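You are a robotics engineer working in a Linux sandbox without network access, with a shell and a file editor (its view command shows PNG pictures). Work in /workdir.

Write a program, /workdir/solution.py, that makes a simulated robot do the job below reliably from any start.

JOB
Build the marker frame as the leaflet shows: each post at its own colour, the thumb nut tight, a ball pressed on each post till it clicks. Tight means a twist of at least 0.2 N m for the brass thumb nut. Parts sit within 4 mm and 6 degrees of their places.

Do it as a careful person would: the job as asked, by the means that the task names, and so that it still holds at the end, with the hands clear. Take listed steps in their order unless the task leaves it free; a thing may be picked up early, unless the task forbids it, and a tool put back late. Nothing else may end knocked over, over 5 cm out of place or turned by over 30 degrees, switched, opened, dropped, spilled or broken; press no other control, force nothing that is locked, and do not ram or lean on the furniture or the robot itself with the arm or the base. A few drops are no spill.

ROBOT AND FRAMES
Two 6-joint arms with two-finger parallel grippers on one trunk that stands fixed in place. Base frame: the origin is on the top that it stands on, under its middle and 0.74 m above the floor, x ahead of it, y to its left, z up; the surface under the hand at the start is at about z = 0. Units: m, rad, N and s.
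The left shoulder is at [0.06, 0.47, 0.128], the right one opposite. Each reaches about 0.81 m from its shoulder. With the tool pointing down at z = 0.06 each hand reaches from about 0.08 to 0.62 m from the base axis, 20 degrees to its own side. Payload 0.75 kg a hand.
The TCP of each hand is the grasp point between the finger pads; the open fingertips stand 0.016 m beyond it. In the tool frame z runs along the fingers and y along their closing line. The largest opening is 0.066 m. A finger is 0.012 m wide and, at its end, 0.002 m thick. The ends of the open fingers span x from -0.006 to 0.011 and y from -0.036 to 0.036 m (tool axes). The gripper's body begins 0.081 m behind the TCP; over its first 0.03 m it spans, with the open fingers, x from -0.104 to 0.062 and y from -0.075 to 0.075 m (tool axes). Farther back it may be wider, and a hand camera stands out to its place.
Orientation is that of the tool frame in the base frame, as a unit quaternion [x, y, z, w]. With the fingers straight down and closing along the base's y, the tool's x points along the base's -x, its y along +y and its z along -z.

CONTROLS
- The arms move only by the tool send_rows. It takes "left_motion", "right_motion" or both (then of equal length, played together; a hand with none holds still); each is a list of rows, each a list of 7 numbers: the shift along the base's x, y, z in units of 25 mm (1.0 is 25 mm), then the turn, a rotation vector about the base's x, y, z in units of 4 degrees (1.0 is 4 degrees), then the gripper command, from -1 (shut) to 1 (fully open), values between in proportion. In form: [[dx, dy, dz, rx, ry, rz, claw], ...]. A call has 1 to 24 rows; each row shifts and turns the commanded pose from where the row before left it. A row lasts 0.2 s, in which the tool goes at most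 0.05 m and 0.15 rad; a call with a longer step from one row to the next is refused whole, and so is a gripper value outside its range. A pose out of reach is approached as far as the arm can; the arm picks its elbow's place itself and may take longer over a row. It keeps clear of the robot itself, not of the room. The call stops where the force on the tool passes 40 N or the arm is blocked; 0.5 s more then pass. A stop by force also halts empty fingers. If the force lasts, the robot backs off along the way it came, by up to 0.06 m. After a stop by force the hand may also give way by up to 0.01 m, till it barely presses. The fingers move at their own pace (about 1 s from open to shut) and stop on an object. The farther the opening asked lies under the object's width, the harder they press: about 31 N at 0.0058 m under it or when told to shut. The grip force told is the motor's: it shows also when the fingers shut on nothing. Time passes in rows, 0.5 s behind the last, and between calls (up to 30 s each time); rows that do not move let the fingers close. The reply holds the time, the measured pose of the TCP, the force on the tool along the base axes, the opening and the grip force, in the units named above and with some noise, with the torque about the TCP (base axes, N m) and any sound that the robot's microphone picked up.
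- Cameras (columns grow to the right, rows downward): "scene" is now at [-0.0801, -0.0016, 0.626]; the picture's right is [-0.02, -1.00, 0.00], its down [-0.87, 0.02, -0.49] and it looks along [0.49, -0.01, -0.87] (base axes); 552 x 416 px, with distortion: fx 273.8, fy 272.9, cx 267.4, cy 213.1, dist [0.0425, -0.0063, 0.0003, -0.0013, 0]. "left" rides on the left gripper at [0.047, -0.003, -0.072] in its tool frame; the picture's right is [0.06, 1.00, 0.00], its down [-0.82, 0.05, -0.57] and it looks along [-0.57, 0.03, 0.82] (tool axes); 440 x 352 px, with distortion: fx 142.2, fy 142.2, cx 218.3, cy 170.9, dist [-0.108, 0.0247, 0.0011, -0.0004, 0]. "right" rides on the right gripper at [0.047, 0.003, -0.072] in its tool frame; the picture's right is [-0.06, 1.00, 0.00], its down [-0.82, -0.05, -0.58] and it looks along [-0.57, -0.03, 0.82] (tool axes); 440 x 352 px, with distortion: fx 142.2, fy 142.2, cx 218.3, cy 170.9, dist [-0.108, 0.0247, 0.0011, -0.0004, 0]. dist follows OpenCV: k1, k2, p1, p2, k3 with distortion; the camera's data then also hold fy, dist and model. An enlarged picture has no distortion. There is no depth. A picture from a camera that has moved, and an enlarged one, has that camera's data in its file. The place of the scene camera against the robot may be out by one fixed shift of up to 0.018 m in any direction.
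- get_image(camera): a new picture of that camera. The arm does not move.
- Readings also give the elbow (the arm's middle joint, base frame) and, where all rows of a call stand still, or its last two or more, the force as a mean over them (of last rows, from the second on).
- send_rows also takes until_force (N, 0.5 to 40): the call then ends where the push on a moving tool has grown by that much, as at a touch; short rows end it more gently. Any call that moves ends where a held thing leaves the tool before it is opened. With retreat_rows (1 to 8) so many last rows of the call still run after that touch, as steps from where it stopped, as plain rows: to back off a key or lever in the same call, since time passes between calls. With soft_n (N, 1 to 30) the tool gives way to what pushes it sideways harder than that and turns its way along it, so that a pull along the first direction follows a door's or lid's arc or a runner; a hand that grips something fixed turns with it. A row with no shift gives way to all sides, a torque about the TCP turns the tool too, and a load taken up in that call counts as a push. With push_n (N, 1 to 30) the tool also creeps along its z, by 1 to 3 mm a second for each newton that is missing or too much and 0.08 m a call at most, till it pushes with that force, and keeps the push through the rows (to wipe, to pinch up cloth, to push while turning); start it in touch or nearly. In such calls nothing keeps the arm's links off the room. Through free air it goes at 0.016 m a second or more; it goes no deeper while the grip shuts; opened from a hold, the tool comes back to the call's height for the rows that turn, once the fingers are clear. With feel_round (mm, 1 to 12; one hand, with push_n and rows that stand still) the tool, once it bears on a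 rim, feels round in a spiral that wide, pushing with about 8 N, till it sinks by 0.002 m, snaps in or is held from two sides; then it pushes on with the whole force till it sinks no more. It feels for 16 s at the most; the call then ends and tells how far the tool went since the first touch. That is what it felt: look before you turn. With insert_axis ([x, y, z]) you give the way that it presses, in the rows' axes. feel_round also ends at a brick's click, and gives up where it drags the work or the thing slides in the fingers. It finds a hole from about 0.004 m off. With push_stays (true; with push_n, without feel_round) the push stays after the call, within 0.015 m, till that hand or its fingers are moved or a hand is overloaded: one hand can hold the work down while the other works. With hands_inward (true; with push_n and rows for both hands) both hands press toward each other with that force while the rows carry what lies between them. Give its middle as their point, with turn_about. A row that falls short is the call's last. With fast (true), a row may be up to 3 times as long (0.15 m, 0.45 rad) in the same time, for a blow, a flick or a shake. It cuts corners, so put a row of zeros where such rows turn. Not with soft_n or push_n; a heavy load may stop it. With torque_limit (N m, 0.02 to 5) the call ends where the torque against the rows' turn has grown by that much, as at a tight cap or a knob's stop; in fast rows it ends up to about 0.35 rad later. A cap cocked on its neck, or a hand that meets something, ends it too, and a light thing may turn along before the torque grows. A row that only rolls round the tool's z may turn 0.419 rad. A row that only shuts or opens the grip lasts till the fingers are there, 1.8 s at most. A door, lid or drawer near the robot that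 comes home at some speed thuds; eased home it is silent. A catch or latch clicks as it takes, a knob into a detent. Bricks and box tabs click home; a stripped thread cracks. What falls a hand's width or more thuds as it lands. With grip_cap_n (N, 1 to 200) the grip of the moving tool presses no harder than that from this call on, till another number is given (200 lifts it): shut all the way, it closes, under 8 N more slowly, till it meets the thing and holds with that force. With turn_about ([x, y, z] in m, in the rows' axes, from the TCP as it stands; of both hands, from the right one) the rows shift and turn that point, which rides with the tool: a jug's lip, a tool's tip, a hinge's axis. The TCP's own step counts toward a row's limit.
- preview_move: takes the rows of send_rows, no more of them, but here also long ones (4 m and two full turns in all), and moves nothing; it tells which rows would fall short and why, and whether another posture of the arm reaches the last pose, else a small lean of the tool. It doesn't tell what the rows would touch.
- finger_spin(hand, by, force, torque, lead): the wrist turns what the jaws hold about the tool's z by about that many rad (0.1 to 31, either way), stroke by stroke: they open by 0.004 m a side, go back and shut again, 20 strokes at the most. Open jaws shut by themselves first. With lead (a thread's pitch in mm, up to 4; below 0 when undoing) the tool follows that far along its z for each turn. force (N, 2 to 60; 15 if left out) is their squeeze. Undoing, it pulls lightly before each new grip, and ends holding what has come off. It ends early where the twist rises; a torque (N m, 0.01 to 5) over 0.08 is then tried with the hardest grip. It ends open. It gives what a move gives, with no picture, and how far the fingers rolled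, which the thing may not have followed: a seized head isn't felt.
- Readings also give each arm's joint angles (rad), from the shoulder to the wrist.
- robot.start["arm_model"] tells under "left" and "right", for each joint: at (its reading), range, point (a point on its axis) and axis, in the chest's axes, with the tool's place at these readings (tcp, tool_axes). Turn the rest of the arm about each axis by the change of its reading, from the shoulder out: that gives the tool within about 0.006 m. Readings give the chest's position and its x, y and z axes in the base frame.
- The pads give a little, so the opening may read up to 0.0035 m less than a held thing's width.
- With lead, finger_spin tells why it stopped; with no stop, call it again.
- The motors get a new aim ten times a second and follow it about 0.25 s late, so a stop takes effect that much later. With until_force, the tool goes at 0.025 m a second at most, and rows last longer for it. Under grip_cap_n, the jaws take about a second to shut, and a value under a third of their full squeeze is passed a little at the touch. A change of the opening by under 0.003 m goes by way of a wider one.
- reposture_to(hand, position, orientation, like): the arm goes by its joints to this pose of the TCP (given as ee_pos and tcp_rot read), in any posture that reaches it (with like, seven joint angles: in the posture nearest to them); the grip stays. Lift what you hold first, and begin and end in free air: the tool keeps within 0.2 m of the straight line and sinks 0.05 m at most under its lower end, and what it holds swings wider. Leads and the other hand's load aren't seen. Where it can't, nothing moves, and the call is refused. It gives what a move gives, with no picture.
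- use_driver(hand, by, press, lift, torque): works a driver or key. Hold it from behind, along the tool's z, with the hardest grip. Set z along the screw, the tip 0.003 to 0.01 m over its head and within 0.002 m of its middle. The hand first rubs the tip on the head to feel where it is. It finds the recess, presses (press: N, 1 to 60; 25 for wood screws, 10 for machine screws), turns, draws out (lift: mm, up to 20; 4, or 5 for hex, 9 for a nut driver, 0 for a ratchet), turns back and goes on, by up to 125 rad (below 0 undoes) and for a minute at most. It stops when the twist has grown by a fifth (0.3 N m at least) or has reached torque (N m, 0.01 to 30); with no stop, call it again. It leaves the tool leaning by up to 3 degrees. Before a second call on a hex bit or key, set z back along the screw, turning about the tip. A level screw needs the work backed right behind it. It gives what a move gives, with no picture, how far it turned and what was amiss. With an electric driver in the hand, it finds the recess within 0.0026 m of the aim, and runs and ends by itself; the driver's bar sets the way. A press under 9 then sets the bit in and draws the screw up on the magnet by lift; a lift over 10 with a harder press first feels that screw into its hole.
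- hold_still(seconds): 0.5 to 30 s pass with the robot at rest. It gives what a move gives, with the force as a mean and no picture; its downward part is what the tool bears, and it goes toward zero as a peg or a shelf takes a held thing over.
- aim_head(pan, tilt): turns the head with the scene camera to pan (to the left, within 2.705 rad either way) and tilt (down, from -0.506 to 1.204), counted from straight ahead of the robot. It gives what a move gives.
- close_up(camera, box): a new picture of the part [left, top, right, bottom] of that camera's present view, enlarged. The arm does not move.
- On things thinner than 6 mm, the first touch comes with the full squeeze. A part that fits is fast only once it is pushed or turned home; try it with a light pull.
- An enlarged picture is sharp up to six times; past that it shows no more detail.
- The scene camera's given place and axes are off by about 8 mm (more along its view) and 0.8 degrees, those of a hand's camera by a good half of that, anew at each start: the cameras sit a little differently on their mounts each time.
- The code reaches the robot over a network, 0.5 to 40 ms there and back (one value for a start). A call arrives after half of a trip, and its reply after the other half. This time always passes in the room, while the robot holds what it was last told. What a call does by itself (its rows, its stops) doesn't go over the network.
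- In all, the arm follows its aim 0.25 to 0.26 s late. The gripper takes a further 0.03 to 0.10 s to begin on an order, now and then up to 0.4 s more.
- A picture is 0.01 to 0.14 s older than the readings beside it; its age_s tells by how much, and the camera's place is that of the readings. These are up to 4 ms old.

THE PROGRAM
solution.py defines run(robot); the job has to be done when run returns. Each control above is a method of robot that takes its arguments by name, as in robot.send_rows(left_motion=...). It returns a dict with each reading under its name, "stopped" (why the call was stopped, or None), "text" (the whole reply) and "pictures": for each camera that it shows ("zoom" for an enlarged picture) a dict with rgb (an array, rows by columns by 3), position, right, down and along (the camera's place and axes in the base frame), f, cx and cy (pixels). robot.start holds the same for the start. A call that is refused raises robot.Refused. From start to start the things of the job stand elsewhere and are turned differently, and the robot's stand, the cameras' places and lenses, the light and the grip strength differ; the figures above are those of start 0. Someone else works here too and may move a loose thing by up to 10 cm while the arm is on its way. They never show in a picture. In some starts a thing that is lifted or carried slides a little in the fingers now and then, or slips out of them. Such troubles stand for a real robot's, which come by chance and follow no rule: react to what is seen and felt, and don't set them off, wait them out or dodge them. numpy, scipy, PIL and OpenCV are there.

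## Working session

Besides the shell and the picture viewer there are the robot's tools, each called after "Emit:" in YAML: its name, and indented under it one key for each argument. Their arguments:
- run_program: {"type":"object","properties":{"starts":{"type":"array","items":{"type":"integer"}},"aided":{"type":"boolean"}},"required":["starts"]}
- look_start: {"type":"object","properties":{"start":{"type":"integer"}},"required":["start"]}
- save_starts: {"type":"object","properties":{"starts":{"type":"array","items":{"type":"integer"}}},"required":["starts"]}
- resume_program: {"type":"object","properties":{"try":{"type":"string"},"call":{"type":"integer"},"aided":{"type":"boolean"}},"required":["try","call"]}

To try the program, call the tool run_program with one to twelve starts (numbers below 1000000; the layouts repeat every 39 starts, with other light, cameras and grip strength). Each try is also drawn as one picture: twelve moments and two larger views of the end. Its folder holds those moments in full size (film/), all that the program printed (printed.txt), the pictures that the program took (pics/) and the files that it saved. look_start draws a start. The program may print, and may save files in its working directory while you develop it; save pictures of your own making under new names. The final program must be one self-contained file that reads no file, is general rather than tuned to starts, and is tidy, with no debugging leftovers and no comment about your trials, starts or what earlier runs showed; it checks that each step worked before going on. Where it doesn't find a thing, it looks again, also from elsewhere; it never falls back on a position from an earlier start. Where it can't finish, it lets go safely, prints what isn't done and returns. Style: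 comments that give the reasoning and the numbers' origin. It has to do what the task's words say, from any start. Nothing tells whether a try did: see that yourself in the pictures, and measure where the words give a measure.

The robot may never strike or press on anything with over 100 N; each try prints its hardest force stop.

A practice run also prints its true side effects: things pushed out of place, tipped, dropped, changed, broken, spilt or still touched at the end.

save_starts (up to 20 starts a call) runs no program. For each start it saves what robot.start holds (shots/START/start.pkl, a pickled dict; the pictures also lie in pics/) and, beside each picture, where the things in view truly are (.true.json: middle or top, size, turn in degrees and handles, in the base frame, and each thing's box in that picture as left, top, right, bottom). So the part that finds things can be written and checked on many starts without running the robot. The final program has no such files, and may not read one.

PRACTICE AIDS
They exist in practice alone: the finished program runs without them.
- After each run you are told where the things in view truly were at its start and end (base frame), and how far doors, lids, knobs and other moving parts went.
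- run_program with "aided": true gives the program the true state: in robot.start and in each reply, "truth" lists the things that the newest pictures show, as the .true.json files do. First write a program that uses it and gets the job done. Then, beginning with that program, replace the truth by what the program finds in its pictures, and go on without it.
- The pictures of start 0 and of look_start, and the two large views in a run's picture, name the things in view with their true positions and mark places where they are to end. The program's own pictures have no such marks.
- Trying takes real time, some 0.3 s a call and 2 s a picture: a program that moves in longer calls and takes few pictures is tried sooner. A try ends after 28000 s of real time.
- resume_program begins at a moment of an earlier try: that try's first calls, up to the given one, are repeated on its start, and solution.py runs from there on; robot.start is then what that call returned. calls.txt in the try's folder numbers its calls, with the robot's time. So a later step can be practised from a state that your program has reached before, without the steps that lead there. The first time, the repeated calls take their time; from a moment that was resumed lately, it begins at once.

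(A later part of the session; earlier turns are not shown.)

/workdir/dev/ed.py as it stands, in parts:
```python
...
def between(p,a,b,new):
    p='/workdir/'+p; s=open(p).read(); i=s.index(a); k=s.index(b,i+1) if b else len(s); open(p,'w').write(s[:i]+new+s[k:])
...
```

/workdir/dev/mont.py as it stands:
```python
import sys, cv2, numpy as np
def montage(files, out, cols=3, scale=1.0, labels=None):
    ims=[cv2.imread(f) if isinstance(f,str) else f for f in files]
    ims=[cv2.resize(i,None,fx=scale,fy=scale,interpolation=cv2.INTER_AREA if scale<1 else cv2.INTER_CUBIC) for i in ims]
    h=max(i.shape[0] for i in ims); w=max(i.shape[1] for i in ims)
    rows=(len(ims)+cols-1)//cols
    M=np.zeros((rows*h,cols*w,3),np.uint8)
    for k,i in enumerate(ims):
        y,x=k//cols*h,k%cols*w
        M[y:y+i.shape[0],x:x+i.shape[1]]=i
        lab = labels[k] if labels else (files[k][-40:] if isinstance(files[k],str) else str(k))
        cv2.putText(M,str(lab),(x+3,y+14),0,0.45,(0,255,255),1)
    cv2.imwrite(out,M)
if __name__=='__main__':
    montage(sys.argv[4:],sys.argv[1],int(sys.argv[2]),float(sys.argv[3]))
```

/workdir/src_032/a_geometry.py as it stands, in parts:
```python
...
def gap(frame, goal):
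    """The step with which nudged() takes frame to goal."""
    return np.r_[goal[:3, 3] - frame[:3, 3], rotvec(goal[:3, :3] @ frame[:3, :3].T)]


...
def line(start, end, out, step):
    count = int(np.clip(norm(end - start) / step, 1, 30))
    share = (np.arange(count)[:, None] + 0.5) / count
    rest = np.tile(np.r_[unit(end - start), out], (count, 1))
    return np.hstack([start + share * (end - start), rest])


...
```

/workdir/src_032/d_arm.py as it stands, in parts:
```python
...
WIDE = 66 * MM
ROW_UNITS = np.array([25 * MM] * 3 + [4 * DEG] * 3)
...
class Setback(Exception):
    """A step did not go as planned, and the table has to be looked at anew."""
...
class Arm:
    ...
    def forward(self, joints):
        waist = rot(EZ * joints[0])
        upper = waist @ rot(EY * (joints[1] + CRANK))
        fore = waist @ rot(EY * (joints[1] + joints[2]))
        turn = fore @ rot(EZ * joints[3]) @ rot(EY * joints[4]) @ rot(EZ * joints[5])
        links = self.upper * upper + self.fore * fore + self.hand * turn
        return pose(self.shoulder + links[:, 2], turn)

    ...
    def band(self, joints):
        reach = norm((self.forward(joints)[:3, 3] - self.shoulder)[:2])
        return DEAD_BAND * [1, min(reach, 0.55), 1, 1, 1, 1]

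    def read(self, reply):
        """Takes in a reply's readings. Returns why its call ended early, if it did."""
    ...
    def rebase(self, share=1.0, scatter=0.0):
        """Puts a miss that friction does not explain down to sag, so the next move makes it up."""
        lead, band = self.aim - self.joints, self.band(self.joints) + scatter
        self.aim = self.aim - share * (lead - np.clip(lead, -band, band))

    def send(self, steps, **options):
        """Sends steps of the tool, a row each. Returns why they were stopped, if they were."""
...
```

```bash
cd /workdir && cat src/h_job.py src/z_main.py
```

```text
# -------------------------------------------------------------------- the job

HOVER = 20 * MM  # the height from which a hand takes its first close look
STROKE = 2.7  # the wrist rolls between this angle either way, 0.4 rad short of its limits
# Twists in N m: that the nut is down (it runs at 0.03), the most that it is given, and the one
# that it has to bear afterwards. The pads skid at about 0.01 for each newton of grip.
SNUG, FIRM, TIGHT = 0.12, 0.35, 0.22
# Where each attempt at a seat aims, in mm along the tool's x and y. A part enters from about
# 1.5 mm off, and the camera judges x worst, since it looks partly along it.
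AIMS = [(0, 0), (0, 0), (1.5, 0), (-1.5, 0), (0, 1.2), (0, -1.2)]
TRIES = 8  # for each step
TRUSTING, WARY = 0.05, 0.12  # cautions for check_hold, by how likely the part is to have shifted


class Job:
    def __init__(self, robot):
        self.arms = [Arm(robot, side) for side in ("left", "right")]
        self.head, self.pan = Head(robot), robot.start["head pan, tilt"][0]
        self.table = Table(robot_body([arm.shoulder for arm in self.arms]))
        self.steps = leaflet()
        self.bar, self.nut = (step for step in self.steps if step.kind in ("bar", "nut"))
        self.troubles = Setback, robot.Refused
        self.calibrated = self.tight = False
        self.shots = {arm: [finger_shot(arm)] for arm in self.arms}
        self.failed = []  # tool poses of grasps that went wrong

    # Getting one's bearings.

    def park(self):
        relief = self.table.relief()
        for arm in self.arms:
            if not arm.held and arm.jaws < arm.width - 2 * MM:  # shut on what it did not mean to take
                self.release(arm)
            park(arm, relief)

    def face_plate(self, pans):
        """Turns the head till it sees the plate, and returns the plate's pose in its camera."""
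        for pan in pans:
            self.head.aim(pan)
            view = self.head.look()
            site = Survey(view).by_marks(self.table.site(), [], 30, doubts(4, 12, 2, 2))
            if site:
                self.head.gains = self.head.gains * white_balance(view, site)
                return inv(view.frame) @ site.frame
        raise Setback("the plate is not to be seen")

    def calibrate(self):
        """Brings both arms and all three cameras into one frame, with the plate as the gauge."""
        seen = self.face_plate([self.pan, self.pan + 0.6, self.pan - 0.6])
        table, camera = self.table, self.head.camera
        table.plate = guess = flat(camera.frame @ seen)
        camera.frame = table.plate @ inv(seen)
        table.loose = []
        table.update(self.head.look())
        relief, sightings, mounts = table.relief(), [], {}
        for arm in self.arms:
            arm.offsets, arm.mount = np.zeros(6), arm.told_mount
            mounts[arm] = arm.mount
            for tool in viewpoints(arm, table.plate[:3, 3] + 30 * MM * EZ):
                travel(arm, tool, relief)
                if sighting := self.sight_plate(arm):
                    sightings.append(sighting)
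                    table.plate, _ = calibrate(sightings, mounts, guess)
                self.shots[arm].append(finger_shot(arm))
            park(arm, relief)
            mounts[arm] = find_mount(arm, self.shots[arm] + [finger_shot(arm)])
        table.plate, misses = calibrate(sightings, mounts, guess) if sightings else (guess, [])
        agreed = [sighting[0] for sighting, miss in zip(sightings, misses) if miss < 3 * MM]
        camera.frame, table.loose = table.plate @ inv(seen), []
        unmoved = Fit([self.head.look()], table.site(), doubts(0.3, 0.3, 0.1, 0.1)).support > 0.5
        if not unmoved or min(map(agreed.count, self.arms)) < 3:
            raise Setback("the cameras disagree on where the plate is")
        self.calibrated = True

    def sight_plate(self, arm):
        """A sighting for calibrate(); the arm may yet be off by several degrees."""
        site = self.table.site()
        views = arm.look(site.bounds(20))
        guesses = [site.at(nudged(site.frame, doubts(0, depth, 0, spin)))
                   for depth in (0, -20, 20) for spin in (0, -4, 4)]
        fit = locate(views, guesses, 56, 4, doubts(4, 12, 3, 3))
        fit = Fit(views, fit.thing, doubts(4, 8, 3, 3))
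        if fit.support < 0.55:
            return None
        arm.gains = arm.gains * white_balance(views[0], fit.thing) ** 0.5
        return arm, arm.joints, inv(views[0].frame) @ fit.thing.frame

    def survey(self):
        """Looks the table over. A part that has left its seat has to be put there again."""
        table, view = self.table, self.head.look()
        table.update(view)
        for step in list(table.built):
            spare = (sum(thing.kind == step.kind for thing in table.loose)
                     - sum(other.kind == step.kind for other in self.remaining()))
            if spare > 0:
                fit = Fit([view], table.seated(step), doubts(1, 1, 1, 1), [table.site(but=step)])
                if fit.support < 0.2 and -np.inf < fit.merit < -10 and step is not self.nut:
                    table.take_back(step)

    def search(self, kind):
        """Looks from above with the hands' cameras, for what the head cannot see."""
        table, relief = self.table, self.table.relief()
        for arm in self.arms:
            arm.jaws = WIDE
            for turn, reach in itertools.product((0.2, -0.3, -0.8, -1.3), (0.2, 0.36, 0.52)):
                spot = arm.shoulder * [1, 1, 0] + reach * heading(turn * np.sign(arm.shoulder[1]))
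                cost, tool = overhead(arm, spot, 0.22, relief)
                if cost < np.inf:
                    travel(arm, tool, relief)
                    table.discover(Survey(*arm.look(spot + CUBE * [0.15, 0.15, 0])))
                    if any(thing.kind == kind for thing in table.loose):
                        return park(arm, relief)
            park(arm, relief)
        raise Setback(f"no {kind} is to be found")

    # Handling a part.

    def plan(self, step):
        table = self.table
        if not any(thing.kind == step.kind for thing in table.loose):
            self.search(step.kind)
        planners = {thing: Planner(self.arms, table.relief(but=thing), self.failed)
                    for thing in table.loose if thing.kind == step.kind}
        best = NO_MOVE
        for stops in range(4):
            if best.cost > (REGRASP + 4) * stops:
                for thing, planner in planners.items():
                    best = cheapest([best, planner.route(thing, table.seated(step).frame, stops, best.cost)])
        if not best.arm:
            raise Setback(f"no {step.kind} lies so that a hand can bring it to its place")
        return best

    def take(self, move):
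        """Goes down on a part in two steps, looking before each, and lifts it."""
        arm, thing, table = move.arm, move.thing, self.table
        width, others = GRIPS[thing.kind].width * MM, table.things(but=thing)

        def grasp(seen, height=0.0):
            return shifted(thing.toward(seen.frame).frame @ inv(move.held.frame), EZ * height)

        arm.jaws = width + JAW_ROOM
        depth = thing.top - apply(grasp(thing), hand_cloud(arm.jaws))[:, 2].min()
        self.failed.append(grasp(thing))  # till it has proved good
        travel(arm, grasp(thing, depth + HOVER), table.relief())

        table.loose.remove(thing)
        racked = thing.kind in POST_LENGTHS and tilt(thing.frame) < 45 * DEG
        guesses = [thing]
        if not racked and thing.kind != "bar":
            guesses += [other.resting(thing.footing) for other in rests(thing.kind)]
        far = arm.look(thing.bounds(18))
        fit = locate(far, guesses, 14, 2, doubts(2, 3, 3, 3), others, favour=UPRIGHT)
        if fit.support < 0.55:
            raise Setback(f"the {thing.kind} is not where it was seen")
        table.loose.append(fit.thing)
        if norm(swing(thing.axis, fit.thing.axis)) > 12 * DEG:
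            self.failed.pop()
            raise Setback(f"the {thing.kind} lies otherwise than it seemed from afar")

        arm.home_in(grasp(fit.thing, max(depth - 30 * MM, 8 * MM)), 1.5)
        near = arm.look(fit.thing.bounds(12))
        seen = locate(near + far, [fit.thing], 6, 1, doubts(2, 2, 2, 2), others, axes=[EZ]).thing
        if Fit(near, seen, doubts(0.5, 0.5, 0.5, 0.5), others).support < 0.45:
            raise Setback(f"the {thing.kind} has moved")
        arm.home_in(grasp(seen), 1)
        held = seen.at(inv(arm.tool) @ seen.frame)
        arm.grip(0)
        table.loose.pop()
        if abs(arm.width + 1.5 * MM - width) > 3.5 * MM:  # the pads give by up to 3.5 mm
            raise Setback(f"the fingers shut to {arm.width / MM:.0f} mm, which is no {thing.kind}")
        arm.held = centred(held)
        arm.lift(28 * MM)
        self.check_hold(arm, arm.look(arm.load.bounds(10)), TRUSTING)
        self.failed.pop()

    def check_hold(self, arm, views, caution):
        """Sees whether the part has slid between the pads, or swung about them.

        Edges behind it can pass for its own, so a change counts only if it
        fits better by the share `caution`.
        """
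        tool, load, others = arm.tool, arm.load, [self.table.site()]
        pivot = load.place if load.kind == "ball" else apply(tool, PAD)
        guesses = [load.at(turned(load.frame, tool[:3, 1] * angle * DEG, pivot))
                   for angle in sorted(range(-40, 41, 5), key=abs)]
        same = Fit(views, load, doubts(0.1, 0.1, 0.2, 0.2), others)
        fit = locate(views, guesses, 12, 1, doubts(1, 1, 3, 2), others, axes=[EZ], favour=caution)
        if fit.support > 0.45 and fit.merit > same.merit + caution * same.count:
            arm.held = load.at(inv(tool) @ fit.thing.frame)
        elif same.support < 0.35:
            raise Unclear(f"the {load.kind} is not to be made out in the fingers")

    def release(self, arm, least=0.0):
        arm.held = None
        arm.grip(max(arm.width, least) + JAW_ROOM)
        arm.lift(25 * MM)

    def set_down(self, arm, rest):
        """Leaves the held part on the table, turned as `rest` has it."""
        def tool():
            return arm.load.toward(rest).frame @ inv(arm.held.frame)
        travel(arm, shifted(rest, EZ * HOVER) @ inv(arm.held.frame), self.table.relief())
        with contextlib.suppress(Unclear):
            self.check_hold(arm, arm.look(arm.load.bounds(10)), WARY)
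        sunk = min(apply(tool(), hand_cloud(arm.width))[:, 2].min() - MM, 0)
        arm.home_in(shifted(tool(), EZ * (0.5 * MM - sunk)), 1.2, pace=4)
        self.table.loose.append(settled(arm.load))
        self.release(arm)

    def put_aside(self, arm):
        """Sets down a part that is held badly, to take it up anew."""
        relief = self.table.relief()
        spots = Planner([arm], relief, []).spots
        angles = (*steady_tilts(arm.held.kind), np.pi / DEG - tilt(arm.held.frame) / DEG)
        for angle in angles:
            move = cheapest((setting_down(Move(0, arm, None, arm.held), angle, spot, relief)
                             for spot in spots), NO_MOVE)
            if move.cost < np.inf:
                return self.set_down(arm, move.rest)
        raise Setback(f"there is no room to set the {arm.held.kind} down")

    # Building.

    def sight_seat(self, arm, step, caution=None):
        """Measures the plate from where the hand is now; given a caution, the held part too."""
        table, site = self.table, self.table.site(but=step)
        mouth = table.seated(step, step.depth).place
        thing = arm.load if arm.held else table.seated(step)
        views = arm.look(site.bounds(), np.vstack([mouth + CUBE * 22 * MM, thing.bounds(8)]))
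        if caution:
            self.check_hold(arm, views[1:], caution)
            thing = arm.load
        fit = locate(views, [site], 8, 2, doubts(2, 2, 1, 1), [thing])
        if fit.support < 0.45:
            raise Setback("the plate is not where it was seen")
        table.plate = fit.thing.frame
        if self.bar in table.built and step is not self.bar:
            self.measure_skew(views, [thing])
            table.plate = Fit(views, table.site(but=step), doubts(1, 1, 0.5, 0.5), [thing]).thing.frame
        return views

    def measure_skew(self, views, others):
        table = self.table
        fit = Fit(views, table.seated(self.bar), doubts(0.4, 0.4, 0.2, 2),
                  [table.site(but=self.bar), *others])
        if fit.support > 0.4:
            table.skew = rotvec(inv(table.plate) @ fit.thing.frame)[2]

    def hover(self, arm, step, tool):
        """Brings the hand over a pose and above all that is built, since the plate may have moved."""
        height = max(step.depth, self.table.site().top - step.seat[2]) + HOVER
        travel(arm, raised(arm, tool, tool[2, 3] + height), self.table.relief())

    def seat(self, arm, step):
        """Puts the held part in its place and lets go of it."""
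        table = self.table
        _, goal = placement(arm, arm.held, table.seated(step).frame, table.relief())
        self.hover(arm, step, goal @ inv(arm.held.frame))
        arm.heard = ""
        try:
            if not any(self.insert(arm, step, attempt) for attempt in range(len(AIMS))):
                raise Setback(f"the {step.kind} does not go in")
        except Setback:
            if arm.held and self.proud(arm, step) > step.depth - 2 * MM:
                raise
            # Lost over its seat, or partly in it and not to be torn out: see how it sits.
        if step.kind == "ball" and "snap" not in arm.heard:
            table.loose.append(table.seated(step))
            self.release(arm)
            raise Setback("the ball has not clicked")
        table.built.append(step)
        self.release(arm)
        if step.kind != "ball":
            self.confirm(arm, step)

    def proud(self, arm, step):
        return (arm.load.place - self.table.seated(step).place)[2]

    def over_seat(self, arm, step, height):
        """The tool's pose with the held part at a height over its seat."""
        load = arm.load
        if step is self.nut:  # it is the wrist that has to be upright; the stud rights the nut
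            load = load.toward(standing(load.place, -arm.tool[:3, 2]))
        return load.toward(self.table.seated(step, height).frame).frame @ inv(load.frame) @ arm.tool

    def insert(self, arm, step, attempt):
        """One attempt at lining the held part up and driving it home; if in vain, backs out."""
        if step is self.nut:
            arm.roll(-STROKE)
        # The hold is judged from up here, as close to the seat their edges run together.
        self.sight_seat(arm, step, TRUSTING if attempt else WARY)
        arm.home_in(self.over_seat(arm, step, step.depth + 6 * MM), 1.5)
        self.sight_seat(arm, step)
        aside = arm.tool[:3, :2] @ AIMS[attempt] * [MM, MM, 0]
        arm.home_in(shifted(self.over_seat(arm, step, step.depth + 2 * MM), aside), 0.8)
        arm.glide(shifted(self.over_seat(arm, step, step.depth - 3 * MM), aside), pace=2)
        if self.start_thread(arm, step) if step is self.nut else self.press_home(arm, step):
            return True
        arm.glide(self.over_seat(arm, step, step.depth + 12 * MM), pace=5)
        self.hover(arm, step, self.over_seat(arm, step, 0))
        return False

    def press_home(self, arm, step):
        """Posts, bar and level slide in under 8 N, and a ball mostly clicks by then."""
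        arm.press(8, rows=10)
        if step.kind in ("level", "bar"):  # feeling round would swing the others in the fingers
            if self.proud(arm, step) > 2 * MM:
                arm.press(9, feel_round=3)
        elif 2 * MM < self.proud(arm, step) < step.depth - 3 * MM:
            arm.press(10, rows=10)
        for force in (14, 20):
            if step.kind == "ball" and "snap" not in arm.heard and self.proud(arm, step) < 4 * MM:
                arm.press(force)
        sunk = self.proud(arm, step) < 2 * MM
        arm.press(1, rows=10)  # lets the arm's springs relax, or it would drop on opening
        return "snap" in arm.heard if step.kind == "ball" else sunk

    def start_thread(self, arm, step):
        arm.glide(self.over_seat(arm, step, (THREAD - 2) * MM), pace=2)
        arm.roll(STROKE, torque_limit=SNUG)
        return self.proud(arm, step) < (THREAD + 2) * MM

    def confirm(self, arm, step):
        """Checks that a part is in its seat, or the nut on its thread; returns how proud it is."""
        table = self.table
        _, view = self.sight_seat(arm, step)
        thing, sits = self.judge(step, [view])
        if not sits and step is not self.nut:  # one view may mislead, so one from elsewhere is added
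            relief, plate = table.relief(), table.plate
            cost, tool = overhead(arm, table.seated(step).place, 0.13, relief)
            if cost < np.inf:
                travel(arm, tool, relief)
                _, other = self.sight_seat(arm, step)
                view.frame = table.plate @ inv(plate) @ view.frame
                thing, sits = self.judge(step, [view, other])
        if not sits:
            table.take_back(step)
            table.loose.append(thing)
            raise Setback(f"the {step.kind} does not sit right")
        return (thing.place - table.seated(step).place)[2]

    def judge(self, step, views):
        """The part as the views show it, and whether that is well within the job's 4 mm and 6 degrees."""
        table = self.table
        if step is self.bar:
            self.measure_skew(views, [])
        seated = table.seated(step)
        fit = locate(views, [seated], step.depth / MM, 1, doubts(1, 1.5, 1.5, 1),
                     [table.site(but=step)], axes=[EZ])
        off = fit.thing.place - seated.place
        slack = (THREAD + 2) * MM if step is self.nut else min(step.depth / 2, 3 * MM)
        askew = step is self.bar and abs(table.skew) > 2 * DEG  # 3.3 mm at its far socket
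        return fit.thing, (fit.support > 0.4 and norm(off[:2]) < 3 * MM and off[2] < slack
                           and tilt(fit.thing.frame) < 6 * DEG and not askew)

    def tighten(self):
        """Runs the nut down stroke by stroke with the wrist, then twists it home."""
        arm = min(self.arms, key=lambda arm: strain(arm, self.pinch(arm, 0, 0)))
        arm.jaws = GRIPS["nut"].width * MM + JAW_ROOM
        travel(arm, self.pinch(arm, 0, 35 * MM), self.table.relief())
        for _ in range(12):  # the thread is 6 turns long, and a stroke 0.86 of one
            if self.stroke(arm, -STROKE, STROKE, SNUG) and (
                    self.stroke(arm, 0, 0.79, FIRM) or self.stroke(arm, 0, 0.7, TIGHT, pace=0.04)):
                break
        else:
            raise Setback("the nut does not come tight")
        if self.confirm(arm, self.nut) > 2 * MM:
            raise Setback("the nut binds before it is down")
        self.tight = True

    def pinch(self, arm, roll, proud):
        """The tool's pose around the nut, with the last joint at an angle."""
        nut = self.table.seated(self.nut, proud).frame
        joints = arm.inverse(nut @ pointing_down(EZ * (10 * MM + PAD), 0))
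        return arm.forward(np.r_[joints[:5], roll + arm.offsets[5]])

    def stroke(self, arm, start, end, torque, pace=0.4):
        """Turns the nut between two angles of the wrist; tells whether it bore that torque.

        The wrist winds back above the nut, since a fingertip would drag the bar round.
        """
        arm.roll(start)
        proud = np.clip(self.confirm(arm, self.nut), 0, THREAD * MM)
        # A long stroke needs the nut on the wrist's axis, a hard one in the middle of the pads.
        arm.home_in(self.pinch(arm, start, proud) @ pose(-EX * PAD * (torque > SNUG)), 1)
        arm.grip(0)
        if arm.width < 20 * MM:
            raise Setback("the fingers miss the nut")
        arm.lift(-MM)  # the arm creeps on the way that it last went
        stopped = arm.roll(end, pace, torque_limit=torque)
        self.release(arm, GRIPS["nut"].width * MM)
        return "torque" in str(stopped)

    # The course of the job.

    def remaining(self):
        return [step for step in self.steps if step not in self.table.built]

    def undone(self):
        return [step.name for step in self.remaining()] + ["tightening the nut"] * (not self.tight)

    def advance(self, setbacks):
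        """Does the next thing that there is to do, after so many setbacks at it."""
        table = self.table
        for thing in table.loose[:]:  # a nut on the thread cannot be picked up again
            if thing.kind == "nut" and norm(thing.place - table.seated(self.nut, 3 * MM).place) < 5 * MM:
                table.loose.remove(thing)
                table.built.append(self.nut)
        if table.built[-1:] == [self.nut] and not self.tight and setbacks < TRIES / 2:
            return self.tighten()
        step = self.remaining()[0]
        arm = next((arm for arm in self.arms if arm.held), None)
        if arm and (setbacks % 2 == 0 or arm.held.kind != step.kind):
            return self.put_aside(arm)
        if not arm:
            if setbacks % 3 == 2:  # the head may be mistaken, so the hands look for themselves
                table.loose = [thing for thing in table.loose if thing.kind != step.kind]
            move = self.plan(step)
            self.take(move)
            if move.rest is not None:
                return self.set_down(move.arm, move.rest)
            arm = move.arm
        cost, _ = placement(arm, arm.held, table.seated(step).frame, table.relief())
        if cost + awkwardness(arm.held) == np.inf:
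            return self.put_aside(arm)
        return self.seat(arm, step)

    def build(self):
        setbacks = collections.Counter()
        for _ in range(120):  # a smooth run takes about 20 rounds
            stage = self.calibrated, len(self.table.built), self.tight
            try:
                self.park()
                if not self.calibrated:
                    self.calibrate()
                    continue
                self.survey()
                if not self.remaining():
                    return
                self.advance(setbacks[stage])
            except self.troubles as why:
                print(f"Setback: {why}")
                setbacks[stage] += 1
                if setbacks[stage] >= TRIES:
                    return

    def wind_up(self):
        """Sets down what a hand still holds, clears the hands and reports."""
        for _ in range(3):
            try:
                for arm in self.arms:
                    if arm.held:
                        self.put_aside(arm)
                self.park()
                break
            except self.troubles as why:
                print(f"Setback: {why}")
        print("Not done: " + "; ".join(self.undone()) if self.undone() else "The marker frame is built.")


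def run(robot):
    job = Job(robot)
    try:
        job.build()
    finally:
        job.wind_up()
```

```bash
cd /workdir && cat dev/hook.py dev/faults.py dev/tail_run.py dev/lib.py dev/ed.py; ls runs | tail -40; free -m
```

```text
import pickle,time,sys,traceback
np.set_printoptions(precision=1,suppress=True,linewidth=200)
U=doubts(1,1,1,1)
NAMES={'bubble level':'level','long red post':'red','marker ball':'ball','brass thumb nut':'nut','cross bar':'bar','medium blue post':'blue','short yellow post':'yellow','marker plate':'plate'}
LOG=open('log.txt','w'); ST={'t':0,'n':0,'calls':0,'depth':0,'truth':None}
def log(*a): print('%4.0f #%d'%(ST['t'],ST['calls']),' '*ST['depth'],*a,file=LOG,flush=True)
def draw(view,things,others=(),scale=2):
    im=cv2.resize(np.uint8(np.clip(view.rgb[:,:,::-1],0,255)),None,fx=scale,fy=scale,interpolation=cv2.INTER_CUBIC)
    for t in things:
        o=Outline(view,t,[x for x in [*things,*others] if x is not t])
        if not len(o.points): continue
        o.search(4); off,w=o.match(np.zeros(len(o.points)),1.0)
        for p,a,b in zip(o.pixels,off,w):
            cv2.circle(im,tuple(np.int32(np.round(((p+.5)*scale-.5)*16))),16,(0,255,0) if b>.08 and abs(a)<1.2 else (255,0,255),-1,cv2.LINE_AA,4)
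    return im
def save(tag,im):
    ST['n']+=1; cv2.imwrite('o%03d_%s.jpg'%(ST['n'],tag),im); return 'o%03d'%ST['n']
def brief(t): return '%s%s t%.0f'%(t.kind,np.int32(np.round(t.place*1000)),tilt(t.frame)/DEG)
def plain(x):
    if isinstance(x,(list,tuple)): return [plain(y) for y in x]
    if isinstance(x,(View,Thing,Cylinder,Sphere,Prism,Placed)): return {'__':type(x).__name__,**{k:(cv2.imencode('.png',np.uint8(np.clip(v+.5,0,255)))[1] if k=='rgb' else plain(v)) for k,v in vars(x).items()}}
    return x
def note(fit,views,guess,others,who,args=None):
    if who in ('take','check_hold','judge') and args: pickle.dump(plain(args),open('o%03d_%s.pkl'%(ST['n']+1,who),'wb'))
    if who in ('take','check_hold','sight_seat','judge','sight_plate','find_mount','inspect','measure_skew'):
        log(who,brief(fit.thing),'sup %.2f n %d'%(fit.support,fit.count),gap(guess.frame,guess.toward(fit.thing.frame).frame if guess.kind not in('plate','fingers') else fit.thing.frame)/U,save(who,np.hstack([draw(v,[fit.thing],others,1.5) for v in views])))
_Fit,_locate=Fit,locate
def Fit(views,guess,doubt,others=()):
    f=_Fit(views,guess,doubt,others); who=sys._getframe(1).f_code.co_name
    if who in('check_hold','take'): log('same sup %.2f n %d'%(f.support,f.count))
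    elif who not in('sight_seat','sight_plate'): note(f,views,guess,others,who)
    return f
def locate(views,guesses,reach,step,doubt,others=(),**k):
    f=_locate(views,guesses,reach,step,doubt,others,**k); note(f,views,guesses[0],others,sys._getframe(1).f_code.co_name,[views,guesses,reach,step,doubt,others,list(k.items())]); return f
class Spy:
    def __init__(s,r): s.r=r; s.start=r.start; s.Refused=r.Refused
    def __getattr__(s,n):
        def f(**k):
            r=getattr(s.r,n)(**k); ST['calls']+=1; ST['t']=r.get('time',ST['t']); ST['truth']=r.get('truth',ST['truth']); ST['last']=r if 'left_ee_pos' in r else ST.get('last'); ST['grip']=max(r.get('left_grasp_force',0),r.get('right_grasp_force',0)) or ST.get('grip')
            extra=[l for l in r['text'].split('\n') if l.startswith(('heard','stopped','felt','feel')) or 'out of reach' in l]
            opt={a:b for a,b in k.items() if not a.endswith('motion') and a!='insert_axis'}
            if n=='send_rows' and (extra or opt):
                h='left' if 'left_motion' in k else 'right'; log(opt,'F',r[h+'_ft_force'],'T',r[h+'_wrist_torque'],'w',r[h+'_gripper_width'],extra)
            elif extra: log(n,extra)
            return r
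        return f
def wrap(cls,name,after=None,before=None):
    g=getattr(cls,name)
    def f(self,*a,**k):
        if before: before(self,*a)
        r=g(self,*a,**k)
        if after: after(self,r,*a)
        return r
    setattr(cls,name,f)
def _upd(t,r,view):
    log('survey',' '.join(brief(x) for x in t.things()[:-3]))
    im=draw(view,t.things()[:-3],(),1); m=np.argwhere(im.any(2)); im=im[m[:,0].min():m[:,0].max()]; log(save('survey',im))
wrap(Table,'update',_upd)
def snapshot(j,*a):
    t=j.table; idx=lambda s:[i for i,x in enumerate(j.steps) if x is s][0]
    pickle.dump(dict(start={k:v for k,v in ST['start'].items() if k not in('pictures','truth','text')},cam={s:{k:v for k,v in p.items() if k!='rgb'} for s,p in [*ST['start']['pictures'].items(),('head',j.head.picture)]},head=(j.head.camera.frame,j.head.gains),plate=t.plate,built=[idx(s) for s in t.built],loose=[(x.kind,x.frame) for x in t.loose],tight=j.tight,skew=t.skew,
      boards=[(b.kind,b.solids[0].corners,b.frame) for b in t.boards],clutter=np.uint8(t.clutter*500),
      arms=[{**{k:v for k,v in vars(a).items() if k not in('robot','camera','held')},'held':a.held and (a.held.kind,a.held.frame)} for a in j.arms]),open('s%04d.pkl'%ST['calls'],'wb'))
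wrap(Job,'advance',None,snapshot)
wrap(Job,'plan',lambda j,m,step:log('PLAN',step.name,m.arm.side,'cost %.1f'%m.cost,brief(m.thing),'lean %.0f'%(np.arctan2(-m.held.axis[0],-m.held.axis[2])/DEG),'via '+brief(m.thing.at(m.rest)) if m.rest is not None else ''))
for _n in('press_home','start_thread'): wrap(Job,_n,lambda j,r,arm,step,*a:log('home',r,gap(arm.load.toward(j.table.seated(step).frame).frame,arm.load.frame)/U),lambda j,arm,step,*a:log('mouth',gap(arm.load.toward(j.table.seated(step).frame).frame,arm.load.frame)/U,arm.upthrust))
wrap(Job,'measure_skew',lambda j,r,*a:log('skew %.1f'%(j.table.skew/DEG)))
wrap(Job,'take',lambda j,r,m:log('held w %.1f'%(m.arm.width*1000),ST.get('grip'),gap(m.held.frame,m.held.toward(m.arm.held.frame).frame)/U))
_calibrate=calibrate
def calibrate(*a):
    r=_calibrate(*a); log('cal',r[1]*1000); return r
wrap(Job,'calibrate',lambda j,r:[log(a.side,a.offsets/DEG,gap(a.told_mount,a.mount)/U,a.gains*100) for a in j.arms])
_print=print
def print(*a,**k):
    _print(*a,**k)
    if 'file' not in k: log('PRINT',*a)
_follow=Arm.follow
def _f(self,path):
    aim0=self.aim
    try: return _follow(self,path)
    except Setback as e:
        if 'stopped' in str(e): pickle.dump((self.side,aim0,path-self.offsets,self.joints,ST['last']['text']),open('stop%04d.pkl'%ST['calls'],'wb'))
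        raise
Arm.follow=_f
FL={'plan':None,'arm':None}
def _faults(j):
    if FL['plan'] is None:
        r=FL['rng']=np.random.default_rng(int(abs(sum(ST['start']['left_ee_pos']))*1e6)+SEED)
        FL['plan']={int(i):('drop' if k<NDROP else 'alarm' if k==NDROP else 'search') for k,i in enumerate(r.choice(15,NDROP+2,replace=False,p=np.array([2,1,1,1,1,1,1,1,1,2,2,1,1,1,1])/18))}
        log('FAULTS',FL['plan'])
    return FL['plan'].get(len(j.table.built))
_seat=Job.seat
def _s(j,arm,step):
    if _faults(j)=='drop': del FL['plan'][len(j.table.built)]; FL['arm']=arm
    if _faults(j)=='alarm': del FL['plan'][len(j.table.built)]; FL['alarm']=int(FL['rng'].integers(1,3))
    return _seat(j,arm,step)
Job.seat=_s
_judge=Job.judge
def _j(j,step,views):
    t,ok=_judge(j,step,views)
    if FL.get('alarm'): FL['alarm']-=1; log('FAULT alarm',ok); ok=False
    return t,ok
Job.judge=_j
_plan=Job.plan
def _p(j,step):
    if _faults(j)=='search':
        del FL['plan'][len(j.table.built)]; log('FAULT search',[brief(t) for t in j.table.loose if t.kind==step.kind]); j.table.loose=[t for t in j.table.loose if t.kind!=step.kind]
    return _plan(j,step)
Job.plan=_p
_send=Arm.send
def _sd(self,steps,**k):
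    if FL['arm'] is self:
        FL['arm']=None; n=int(FL['rng'].integers(0,len(steps)))
        if n: _send(self,steps[:n])
        log('FAULT drop',brief(self.load))
        for w in (self.width+.006,0): self.robot.send_rows(**{self.side+'_motion':[[0]*6+[float(2*w/WIDE-1)]]})
        steps=steps[n:]
    return _send(self,steps,**k)
Arm.send=_sd
def _disc(t,r,survey):
    if survey.view.riders: log('found',' '.join(brief(x) for x in t.loose if x not in FL['had']),save('search',draw(survey.view,t.things()[:-3],(),1.5)))
wrap(Table,'discover',_disc,lambda t,s:FL.update(had=list(t.loose)))
SEED=0; NDROP=3
def run(robot):
    ST['start']=robot.start
    job=resume(robot) if 'SNAP' in globals() else Job(Spy(robot))
    try:
        try: job.build()
        finally: job.wind_up()
    except Exception: log(traceback.format_exc()); print(traceback.format_exc()[-300:])
import glob,pickle,sys,time
for _f in sorted(glob.glob('/workdir/src/[a-y]*.py')): exec(compile(open(_f).read(),_f,'exec'))
np.set_printoptions(precision=2,suppress=True,linewidth=200)
from mont import montage
def draw(view,things,others=(),scale=2,im=None):
    if im is None: im=cv2.resize(np.uint8(np.clip(view.rgb[:,:,::-1],0,255)),None,fx=scale,fy=scale,interpolation=cv2.INTER_CUBIC)
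    for t in things:
        o=Outline(view,t,[x for x in [*things,*others] if x is not t])
        if not len(o.points): continue
        o.search(4); off,w=o.match(np.zeros(len(o.points)),1.0)
        for p,a,b in zip(o.pixels,off,w):
            cv2.circle(im,tuple(np.int32(np.round(((p+.5)*scale-.5)*16))),int(max(16,scale*7)),(0,255,0) if b>.08 and abs(a)<1.2 else (255,0,255),-1,cv2.LINE_AA,4)
    return im
def refine(groups,build,P,free,doubt=doubts(5,5,5,5),iters=5,sig=1.0,others=None,reach=4,verbose=True):
    """groups: list of [views, frame]; joint refinement of size parameters."""
    P=dict(P)
    for it in range(iters):
        H=np.eye(len(free))/sig**2; b=np.zeros(len(free)); ss=[];sup=[]
        S0=build(P); Sd=[build({**P,k:P[k]+1e-4}) for k in free]
        for g in groups:
            for v in g[0]:
                if not hasattr(v,'m0'): v.m0=v.middle.copy()
                v.middle=v.m0+[P.get('ox',0),P.get('oy',0)]
            oth=g[2] if len(g)>2 else ()
            f=Fit(g[0],Thing('x',S0,g[1]),doubt,oth); g[1]=f.thing.frame; sup.append(f.support)
            A=[];B=[];r=[];W=[]
            for v in g[0]:
                o=Outline(v,Thing('x',S0,g[1]),oth); od=[Outline(v,Thing('x',S,g[1]),oth) for S in Sd]
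                if not len(o.points) or any(len(d.points)!=len(o.points) for d in od): continue
                o.search(reach); off,w=o.match(np.zeros(len(o.points)),reach/2.5 if it<2 else .8)
                J=np.array([np.sum((d.pixels-o.pixels)*o.normals,1)/1e-4 for d in od]).T
                for i,k in enumerate(('ox','oy')):
                    if k in free: J[:,free.index(k)]=o.normals[:,i]
                A.append(o.slopes(g[1][:3,3])*doubt);B.append(J);r.append(off);W.append(w)
            if not A: continue
            A,B,r,W=np.vstack(A),np.vstack(B),np.concatenate(r),np.concatenate(W)
            Ai=np.linalg.inv((A.T*W)@A+np.eye(6)); C=(B.T*W)@A
            H+=(B.T*W)@B-C@Ai@C.T; b+=(B.T*W)@r-C@Ai@((A.T*W)@r); ss.append(np.sqrt((W*r*r).sum()/W.sum()))
        for k,d in zip(free,np.linalg.solve(H,b)): P[k]+=d
    print('rms %.3f support %.2f min %.2f'%(np.mean(ss),np.mean(sup),np.min(sup)),' '.join('%s=%.2f(%.2f)'%(k,P[k],s*.4) for k,s in zip(free,np.sqrt(np.diag(np.linalg.inv(H))))))
    return P

import json
def loadpic(f):
    p=json.load(open(f[:-4]+'.json')); p['rgb']=cv2.imread(f)[:,:,::-1].copy(); return p
def truth(s):
    T=json.load(open(glob.glob(f'/workdir/shots/{s%39}/pics/*scene*.true.json')[0])); return T if isinstance(T,list) else T['things']
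U=doubts(1,1,1,1)
NAMES={'bubble level':'level','long red post':'red','marker ball':'ball','brass thumb nut':'nut','cross bar':'bar','medium blue post':'blue','short yellow post':'yellow','marker plate':'plate'}
MID={'level':9,'red':46,'blue':36,'yellow':26,'ball':-2.5,'nut':7,'bar':15,'plate':55}
def mid(t): return apply(t.frame,MID[t.kind]*MM*EZ+(t.kind=='bar')*.0187*EX)
def brief(t): return '%s%s t%.0f'%(t.kind,np.int32(np.round(t.place*1000)),tilt(t.frame)/DEG)
class Fake:
    def __init__(s,S): s.start={**S['start'],'pictures':{k:{**p,'rgb':np.zeros((352,440,3) if k in('left','right') else (416,552,3),np.uint8)} for k,p in S['cam'].items()}}
def restore(f):
    S=pickle.load(open(f,'rb')); r=Fake(S); j=Job.__new__(Job); j.arms=[Arm(r,s) for s in('left','right')]
    for a,d in zip(j.arms,S['arms']): d.pop('limits'); vars(a).update(d); a.held=a.held and part(*a.held)
    j.steps=leaflet(); t=j.table=Table(robot_body([a.shoulder for a in j.arms])); t.plate=S['plate']; t.built=[j.steps[i] for i in S['built']]
    t.loose=[part(*x) for x in S['loose']]; t.boards=[Thing(k,[Prism('wood',c[:4]/MM,c[4:]/MM)],F) for k,c,F in S['boards']]; t.clutter=np.float32(S['clutter']/500); j.failed=[]; j.tight=S['tight']; t.skew=S.get('skew',0); j.bar,j.nut=j.steps[9:11]
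    return j
def pano(d):
    F,m=pickle.load(open(d+'/pano.pkl','rb')); rgb=cv2.imread(d+'/pano.png')[:,:,::-1]
    v=View(dict(rgb=rgb[:9,:9],f=SHARP,cx=m[0]+.5,cy=m[1]+.5,right=F[:3,0],down=F[:3,1],along=F[:3,2],position=F[:3,3])); v.rgb=np.float32(rgb); v.size=np.array(rgb.shape[1::-1]); return v
def score(s,T):
    tr=[t for t in truth(s) if t['name'] in NAMES]; p=tr[0]; M=pose([*p['centre'][:2],0],rot(EZ*p['yaw']*DEG))@inv(T.plate); left=list(T.loose); out=[]; worst=0
    for t in tr[1:]:
        k=NAMES[t['name']]; c=[x for x in left if x.kind==k and norm(apply(M,mid(x))-t['centre'])<.009]
        if not c: out.append('MISS %s%s'%(k,t['centre'])); continue
        left.remove(c[0]); worst=max(worst,norm(apply(M,mid(c[0]))-t['centre']))
        if abs(tilt(c[0].frame)/DEG-t['tilt'])>5: out.append('TILT %s true %d'%(brief(c[0]),t['tilt']))
    return 'worst %.1f '%(worst*1000)+'; '.join(out+['EXTRA '+brief(x) for x in left])
def crop(im):
    m=np.argwhere(im.any(2)); return im[m[:,0].min():m[:,0].max()]
def unplain(x):
    if isinstance(x,list): return [unplain(y) for y in x]
    if isinstance(x,dict) and '__' in x:
        o=object.__new__(globals()[x['__']]); vars(o).update({k:(np.float32(cv2.imdecode(v,1)) if k=='rgb' else unplain(v)) for k,v in x.items() if k!='__'}); return o
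    return x
def dump(f):
    *a,k=unplain(pickle.load(open(glob.glob(f+'*.pkl')[0],'rb'))); return a,dict(k)
def sub(p,a,b):
    p='/workdir/'+p; s=open(p).read(); assert s.count(a)==1,(p,s.count(a),a); open(p,'w').write(s.replace(a,b))
def between(p,a,b,new):
    p='/workdir/'+p; s=open(p).read(); i=s.index(a); k=s.index(b,i+1) if b else len(s); open(p,'w').write(s[:i]+new+s[k:])
A,B,C,D,E,F,G,H,Z=['src/'+n+'.py' for n in 'a_geometry b_models c_vision d_arm e_planning f_calibration g_survey h_job z_main'.split()]
028_start81
028_start82
028_start83
028_start84
028_start85
028_start86
028_start88
028_start89
028_start91
028_start93
028_start97
029_start0
029_start1
029_start2
029_start6
030_start0
030_start1
031_start0
032_start16
032_start17
032_start18
032_start20
032_start22
032_start23
032_start25
032_start27
032_start28
032_start29
032_start81
032_start82
033_start20
033_start25
033_start27
033_start28
033_start31
033_start34
033_start35
033_start36
033_start37
033_start38
               total        used        free      shared  buff/cache   available
Mem:            3987         426        3030          13         811        3560
Swap:              0           0           0
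```

```bash
cd /workdir && cp -r src src_033 && cat > dev/e40.py <<'EOF'
from ed import *
between(D,'    def send(self, steps, **options):','    def line(self','''    def send(self, steps, **options):
        """Sends steps of the tool, a row each. Returns why they were stopped, if they were."""
        rows = [[*map(float, step / ROW_UNITS), float(2 * self.jaws / WIDE - 1)] for step in steps]
        try:
            return self.read(self.robot.send_rows(**{self.side + "_motion": rows}, **options))
        except self.robot.Refused as why:
            self.aim = self.joints
            raise Setback(f"a move of the {self.side} arm was refused: {why}") from why

    def follow(self, path):
        """Plays joint angles, a row each, leading every joint by its dead band.

        A long way is taken in legs, so that the sag is made up as it changes.
        """
        last, lead = self.joints, np.zeros(6)
        for number, leg in enumerate(np.array_split(path - self.offsets, len(path) // 17 + 1)):
            if number:
                self.rebase()
                leg = [last, *leg]
            tools = [self.forward(self.aim)]
            for joints in leg:
                lead = np.clip(lead + (joints - last) / 1e-3, -1, 1)
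                last, self.aim = joints, np.clip(joints + lead * self.band(joints), *self.limits)
                tools.append(self.forward(self.aim))
            if stopped := self.send([gap(a, b) for a, b in zip(tools, tools[1:])]):
                raise Setback(f"the {self.side} arm was stopped: {stopped}")

''')
EOF
cd dev && python3 e40.py; cd ..; for d in runs/033_*; do echo == $d; grep -h "found .*\[" $d/log.txt | cut -c1-220; done
```

```text
== runs/033_start20
1271 #1215  found nut[396 609  13] t88 yellow[344 624   5] t90 nut[464 630  13] t89 nut[465 628  13] t91 ball[378 603  12] t72 o191
== runs/033_start25
1189 #1007  found red[306 349   5] t90 o173
== runs/033_start27
 484 #425  found ball[174 560  18] t0 ball[160 574  18] t0 ball[136 570  17] t0 o068
== runs/033_start28
 288 #232  found blue[201 281   4] t1 o037
 875 #682  found ball[230  69  26] t100 o108
 882 #687  found ball[518 239  12] t125 ball[306  77  25] t125 o109
 898 #695  found ball[164  16  25] t100 o111
 906 #701  found ball[190 -23  25] t72 ball[176 -27  25] t72 o112
 974 #732  found bar[ 429 -178    4] t4 o117
1695 #1259  found ball[229  69  25] t125 o226
1810 #1320  found ball[341  13  25] t100 ball[306  77  25] t99 o236
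1950 #1381  found ball[206  66  31] t0 ball[219  48  30] t1 o246
2090 #1452  found ball[346  12  25] t100 o257
== runs/033_start31
 381 #367  found ball[175 556  18] t0 ball[162 574  17] t0 o049
 397 #380  found yellow[125 273  23] t90 o052
1346 #1259  found ball[271   6  31] t0 ball[251  66  25] t125 o203
1433 #1365  found ball[178 556  17] t0 ball[154 564  12] t100 ball[145 597  12] t72 o216
1474 #1420  found ball[179 555  18] t0 ball[160 580  12] t100 o220
== runs/033_start34
 441 #401  found ball[518 305  12] t72 o061
 905 #764  found ball[322  29  30] t0 ball[186 -17  25] t72 o107
 917 #772  found ball[153  46  26] t72 ball[150  19  31] t0 ball[264  73  31] t0 o109
 936 #783  found bar[348 -66  -6] t31 ball[154   0  25] t72 o111
1062 #871  found yellow[ 309 -132   15] t89 ball[324 -87  12] t72 o123
1069 #875  found ball[260  70  26] t100 ball[153  43  25] t72 o124
1081 #881  found ball[-62 212  18] t0 ball[150   7  25] t72 o125
1087 #885  found bar[349 -65  -6] t32 ball[186 -36  25] t72 o126
== runs/033_start35
 152 #122  found level[383 271   0] t1 o016
 832 #695  found yellow[268  85  13] t0 ball[190 144  25] t100 o103
 842 #700  found ball[233  29  30] t1 o104
 858 #708  found ball[260  22  30] t0 ball[242  -5  25] t72 o105
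 865 #712  found ball[139  69  25] t72 o106
 876 #717  found yellow[283 119  18] t90 o107
 881 #721  found ball[156   7  31] t0 o108
 911 #734  found ball[ 294 -659   17] t0 o110
 982 #766  found red[145 -48   5] t90 o116
1020 #788  found bar[238  38   1] t7 o120
1118 #842  found yellow[286  56  18] t90 ball[191 144  25] t100 o128
1130 #848  found ball[233  30  25] t100 o129
1151 #859  found ball[138  73  31] t1 o131
1168 #869  found ball[155   9  30] t0 o133
1196 #880  found ball[ 294 -658   17] t0 o135
1307 #935  found bar[238  38   1] t9 ball[175 -43  18] t0 o145
1406 #991  found yellow[266  85  13] t0 ball[191 145  25] t100 o153
1417 #996  found ball[233  29  30] t1 o154
1432 #1004  found ball[256  20  26] t72 ball[245  -2  30] t0 o155
1439 #1008  found ball[138  72  31] t1 o156
1450 #1014  found nut[255  97  26] t87 o157
1457 #1019  found ball[156   7  31] t0 o158
1486 #1032  found ball[ 348 -718   13] t150 ball[ 294 -657   17] t0 ball[ 327 -431   12] t126 o160
1554 #1062  found ball[ 390 -417   13] t150 o165
1559 #1066  found red[145 -48   5] t90 o166
1590 #1082  found red[197 -47   0] t2 o169
1693 #1142  found nut[257  87  26] t90 ball[191 150  31] t0 o178
1704 #1147  found ball[233  30  30] t1 o179
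1719 #1154  found ball[259  22  30] t1 ball[239  -9  25] t125 o180
1725 #1158  found ball[138  72  31] t1 o181
1743 #1169  found ball[156   9  30] t0 o183
1771 #1180  found ball[ 292 -660   12] t72 o185
1841 #1212  found ball[ 384 -423   18] t0 o190
1845 #1216  found ball[ 396 -409   12] t72 o191
1877 #1232  found bar[240  44   0] t6 o194
1969 #1284  found yellow[286  58  18] t91 nut[255  87  26] t90 o202
1997 #1298  found ball[258  22  25] t73 o204
2003 #1302  found ball[140  73  31] t0 o205
2020 #1312  found ball[156   9  31] t0 o207
2049 #1325  found ball[ 294 -657   17] t0 o209
2116 #1354  found ball[ 382 -419   18] t0 o214
2121 #1358  found ball[ 402 -409   12] t100 o215
2152 #1374  found red[197 -46   0] t3 red[188 -42   0] t0 o218
2159 #1379  found ball[179 -45  18] t0 o219
2254 #1433  found ball[191 146  25] t100 o227
2265 #1439  found ball[233  28  30] t1 o228
2287 #1451  found ball[140  73  31] t0 o230
2306 #1463  found ball[155   9  30] t0 o232
2334 #1475  found ball[ 293 -659   12] t72 ball[ 333 -435   12] t126 ball[ 331 -442   12] t150 o234
2402 #1504  found ball[ 382 -418   17] t0 o239
2407 #1508  found ball[ 395 -407   18] t0 o240
2446 #1531  found bar[237  38   1] t6 o244
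2570 #1598  found ball[261  20  26] t72 ball[241  13  31] t0 o254
2576 #1602  found ball[140  70  26] t72 o255
2594 #1612  found ball[156   8  30] t0 o257
2623 #1624  found ball[ 294 -657   17] t0 o259
2692 #1655  found ball[ 385 -422   17] t0 o264
2696 #1658  found red[148 -46   5] t90 ball[ 400 -408   12] t100 o265
2729 #1676  found bar[239  45  -1] t6 o268
== runs/033_start36
 301 #264  found yellow[177 328   4] t2 o043
 608 #497  found ball[300   0  25] t72 ball[320   0  25] t72 ball[280 -23  31] t0 ball[271 -38  30] t0 o080
1561 #1278  found ball[310   3  25] t72 o228
1663 #1340  found ball[257 -38  26] t72 ball[318   8  30] t0 o238
1796 #1421  found ball[274 -21  31] t0 o250
1942 #1507  found ball[260 -35  30] t1 ball[311   3  25] t100 o264
== runs/033_start37
 946 #764  found ball[265 142  30] t0 o118
 962 #772  found ball[373  28  30] t0 ball[359  34  30] t0 o119
 985 #786  found nut[ 100 -215    0] t1 o122
1486 #1211  found red[139 176   5] t91 o211
== runs/033_start38
 915 #840  found ball[280 -52  31] t1 o125
 970 #864  found nut[ 304 -347   10] t1 o129
1252 #1098  found ball[126 366  12] t72 o177
1372 #1163  found red[265  69  18] t90 o188
1397 #1186  found ball[127 366  12] t100 o190
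1484 #1232  found ball[279 -49  25] t72 o198
1517 #1249  found red[263  69  18] t89 o201
1634 #1349  found ball[283 -45  30] t1 o213
1666 #1366  found red[264  69  18] t90 o216
```

```bash
cd /workdir && ls runs/033_start20 | sed 's/[0-9]\+/N/g' | sort | uniq -c; ls runs/033_start20/pics | head -5; ls runs/033_start20/pics | wc -l; cat runs/033_start20/pics/$(ls runs/033_start20/pics | grep json | tail -1); cat dev/s2.py; ls -d runs/*/pano.pkl | wc -l; df -h /workdir | tail -1
```

```text
      1 calls.txt
      1 film
      1 film.png
      1 log.txt
     33 oN_check_hold.jpg
     33 oN_check_hold.pkl
      2 oN_find_mount.jpg
     20 oN_judge.jpg
     20 oN_judge.pkl
     25 oN_measure_skew.jpg
      3 oN_search.jpg
      8 oN_sight_plate.jpg
     50 oN_sight_seat.jpg
     23 oN_survey.jpg
     37 oN_take.jpg
     37 oN_take.pkl
      1 pics
      1 printed.txt
     21 sN.pkl
      1 solution.py
000_left.json
000_left.png
000_right.json
000_right.png
000_scene.json
1114
{"position": [0.2382, 0.0003, 0.2167], "right": [-0.9996, 0.0084, -0.0286], "down": [-0.0104, 0.7993, 0.6008], "along": [0.0279, 0.6008, -0.7988], "f": 615.9, "cx": 195.7, "cy": 297.3, "age_s": 0.102}from lib import *
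import multiprocessing as mp
cv2.setNumThreads(1)
_e=Survey.explain; SUP=[]
def explain(*a):
    f=_e(*a); SUP.append(f); return f
Survey.explain=explain
def one(d):
    SUP.clear()
    s=int(d.split('start')[1]); j=restore(sorted(glob.glob(d+'/s*.pkl'))[0]); T=j.table; T.loose=[]; v=pano(d); t0=time.time(); T.update(v); t1=time.time()
    cv2.imwrite(f'/workdir/view/p{s}.jpg',crop(draw(v,T.things(),(),1)))
    return '%d %.0fs %s %s'%(s,t1-t0,' '.join('%s%s%.2f'%('' if f.thing in T.loose else '-',f.thing.kind[:2],f.support) for f in SUP if .4<f.support<.8),score(s,T))
ds=[d for d in sorted(glob.glob('/workdir/runs/*/pano.png')) if len(sys.argv)<2 or d[:-9].split('start')[1] in sys.argv[1:]]
with mp.Pool(2) as p:
    for r in p.imap(one,[d[:-9] for d in ds]): print(r)
12
/dev/vda        252G  9.8G   72G  13% /
```

```bash
cd /workdir && python3 dev/mont.py view/a.jpg 3 0.9 runs/033_start35/o10[3-8]_search.jpg runs/033_start35/o110_search.jpg runs/033_start35/o160_search.jpg runs/033_start31/o049_search.jpg
```

```text
(no output)
```

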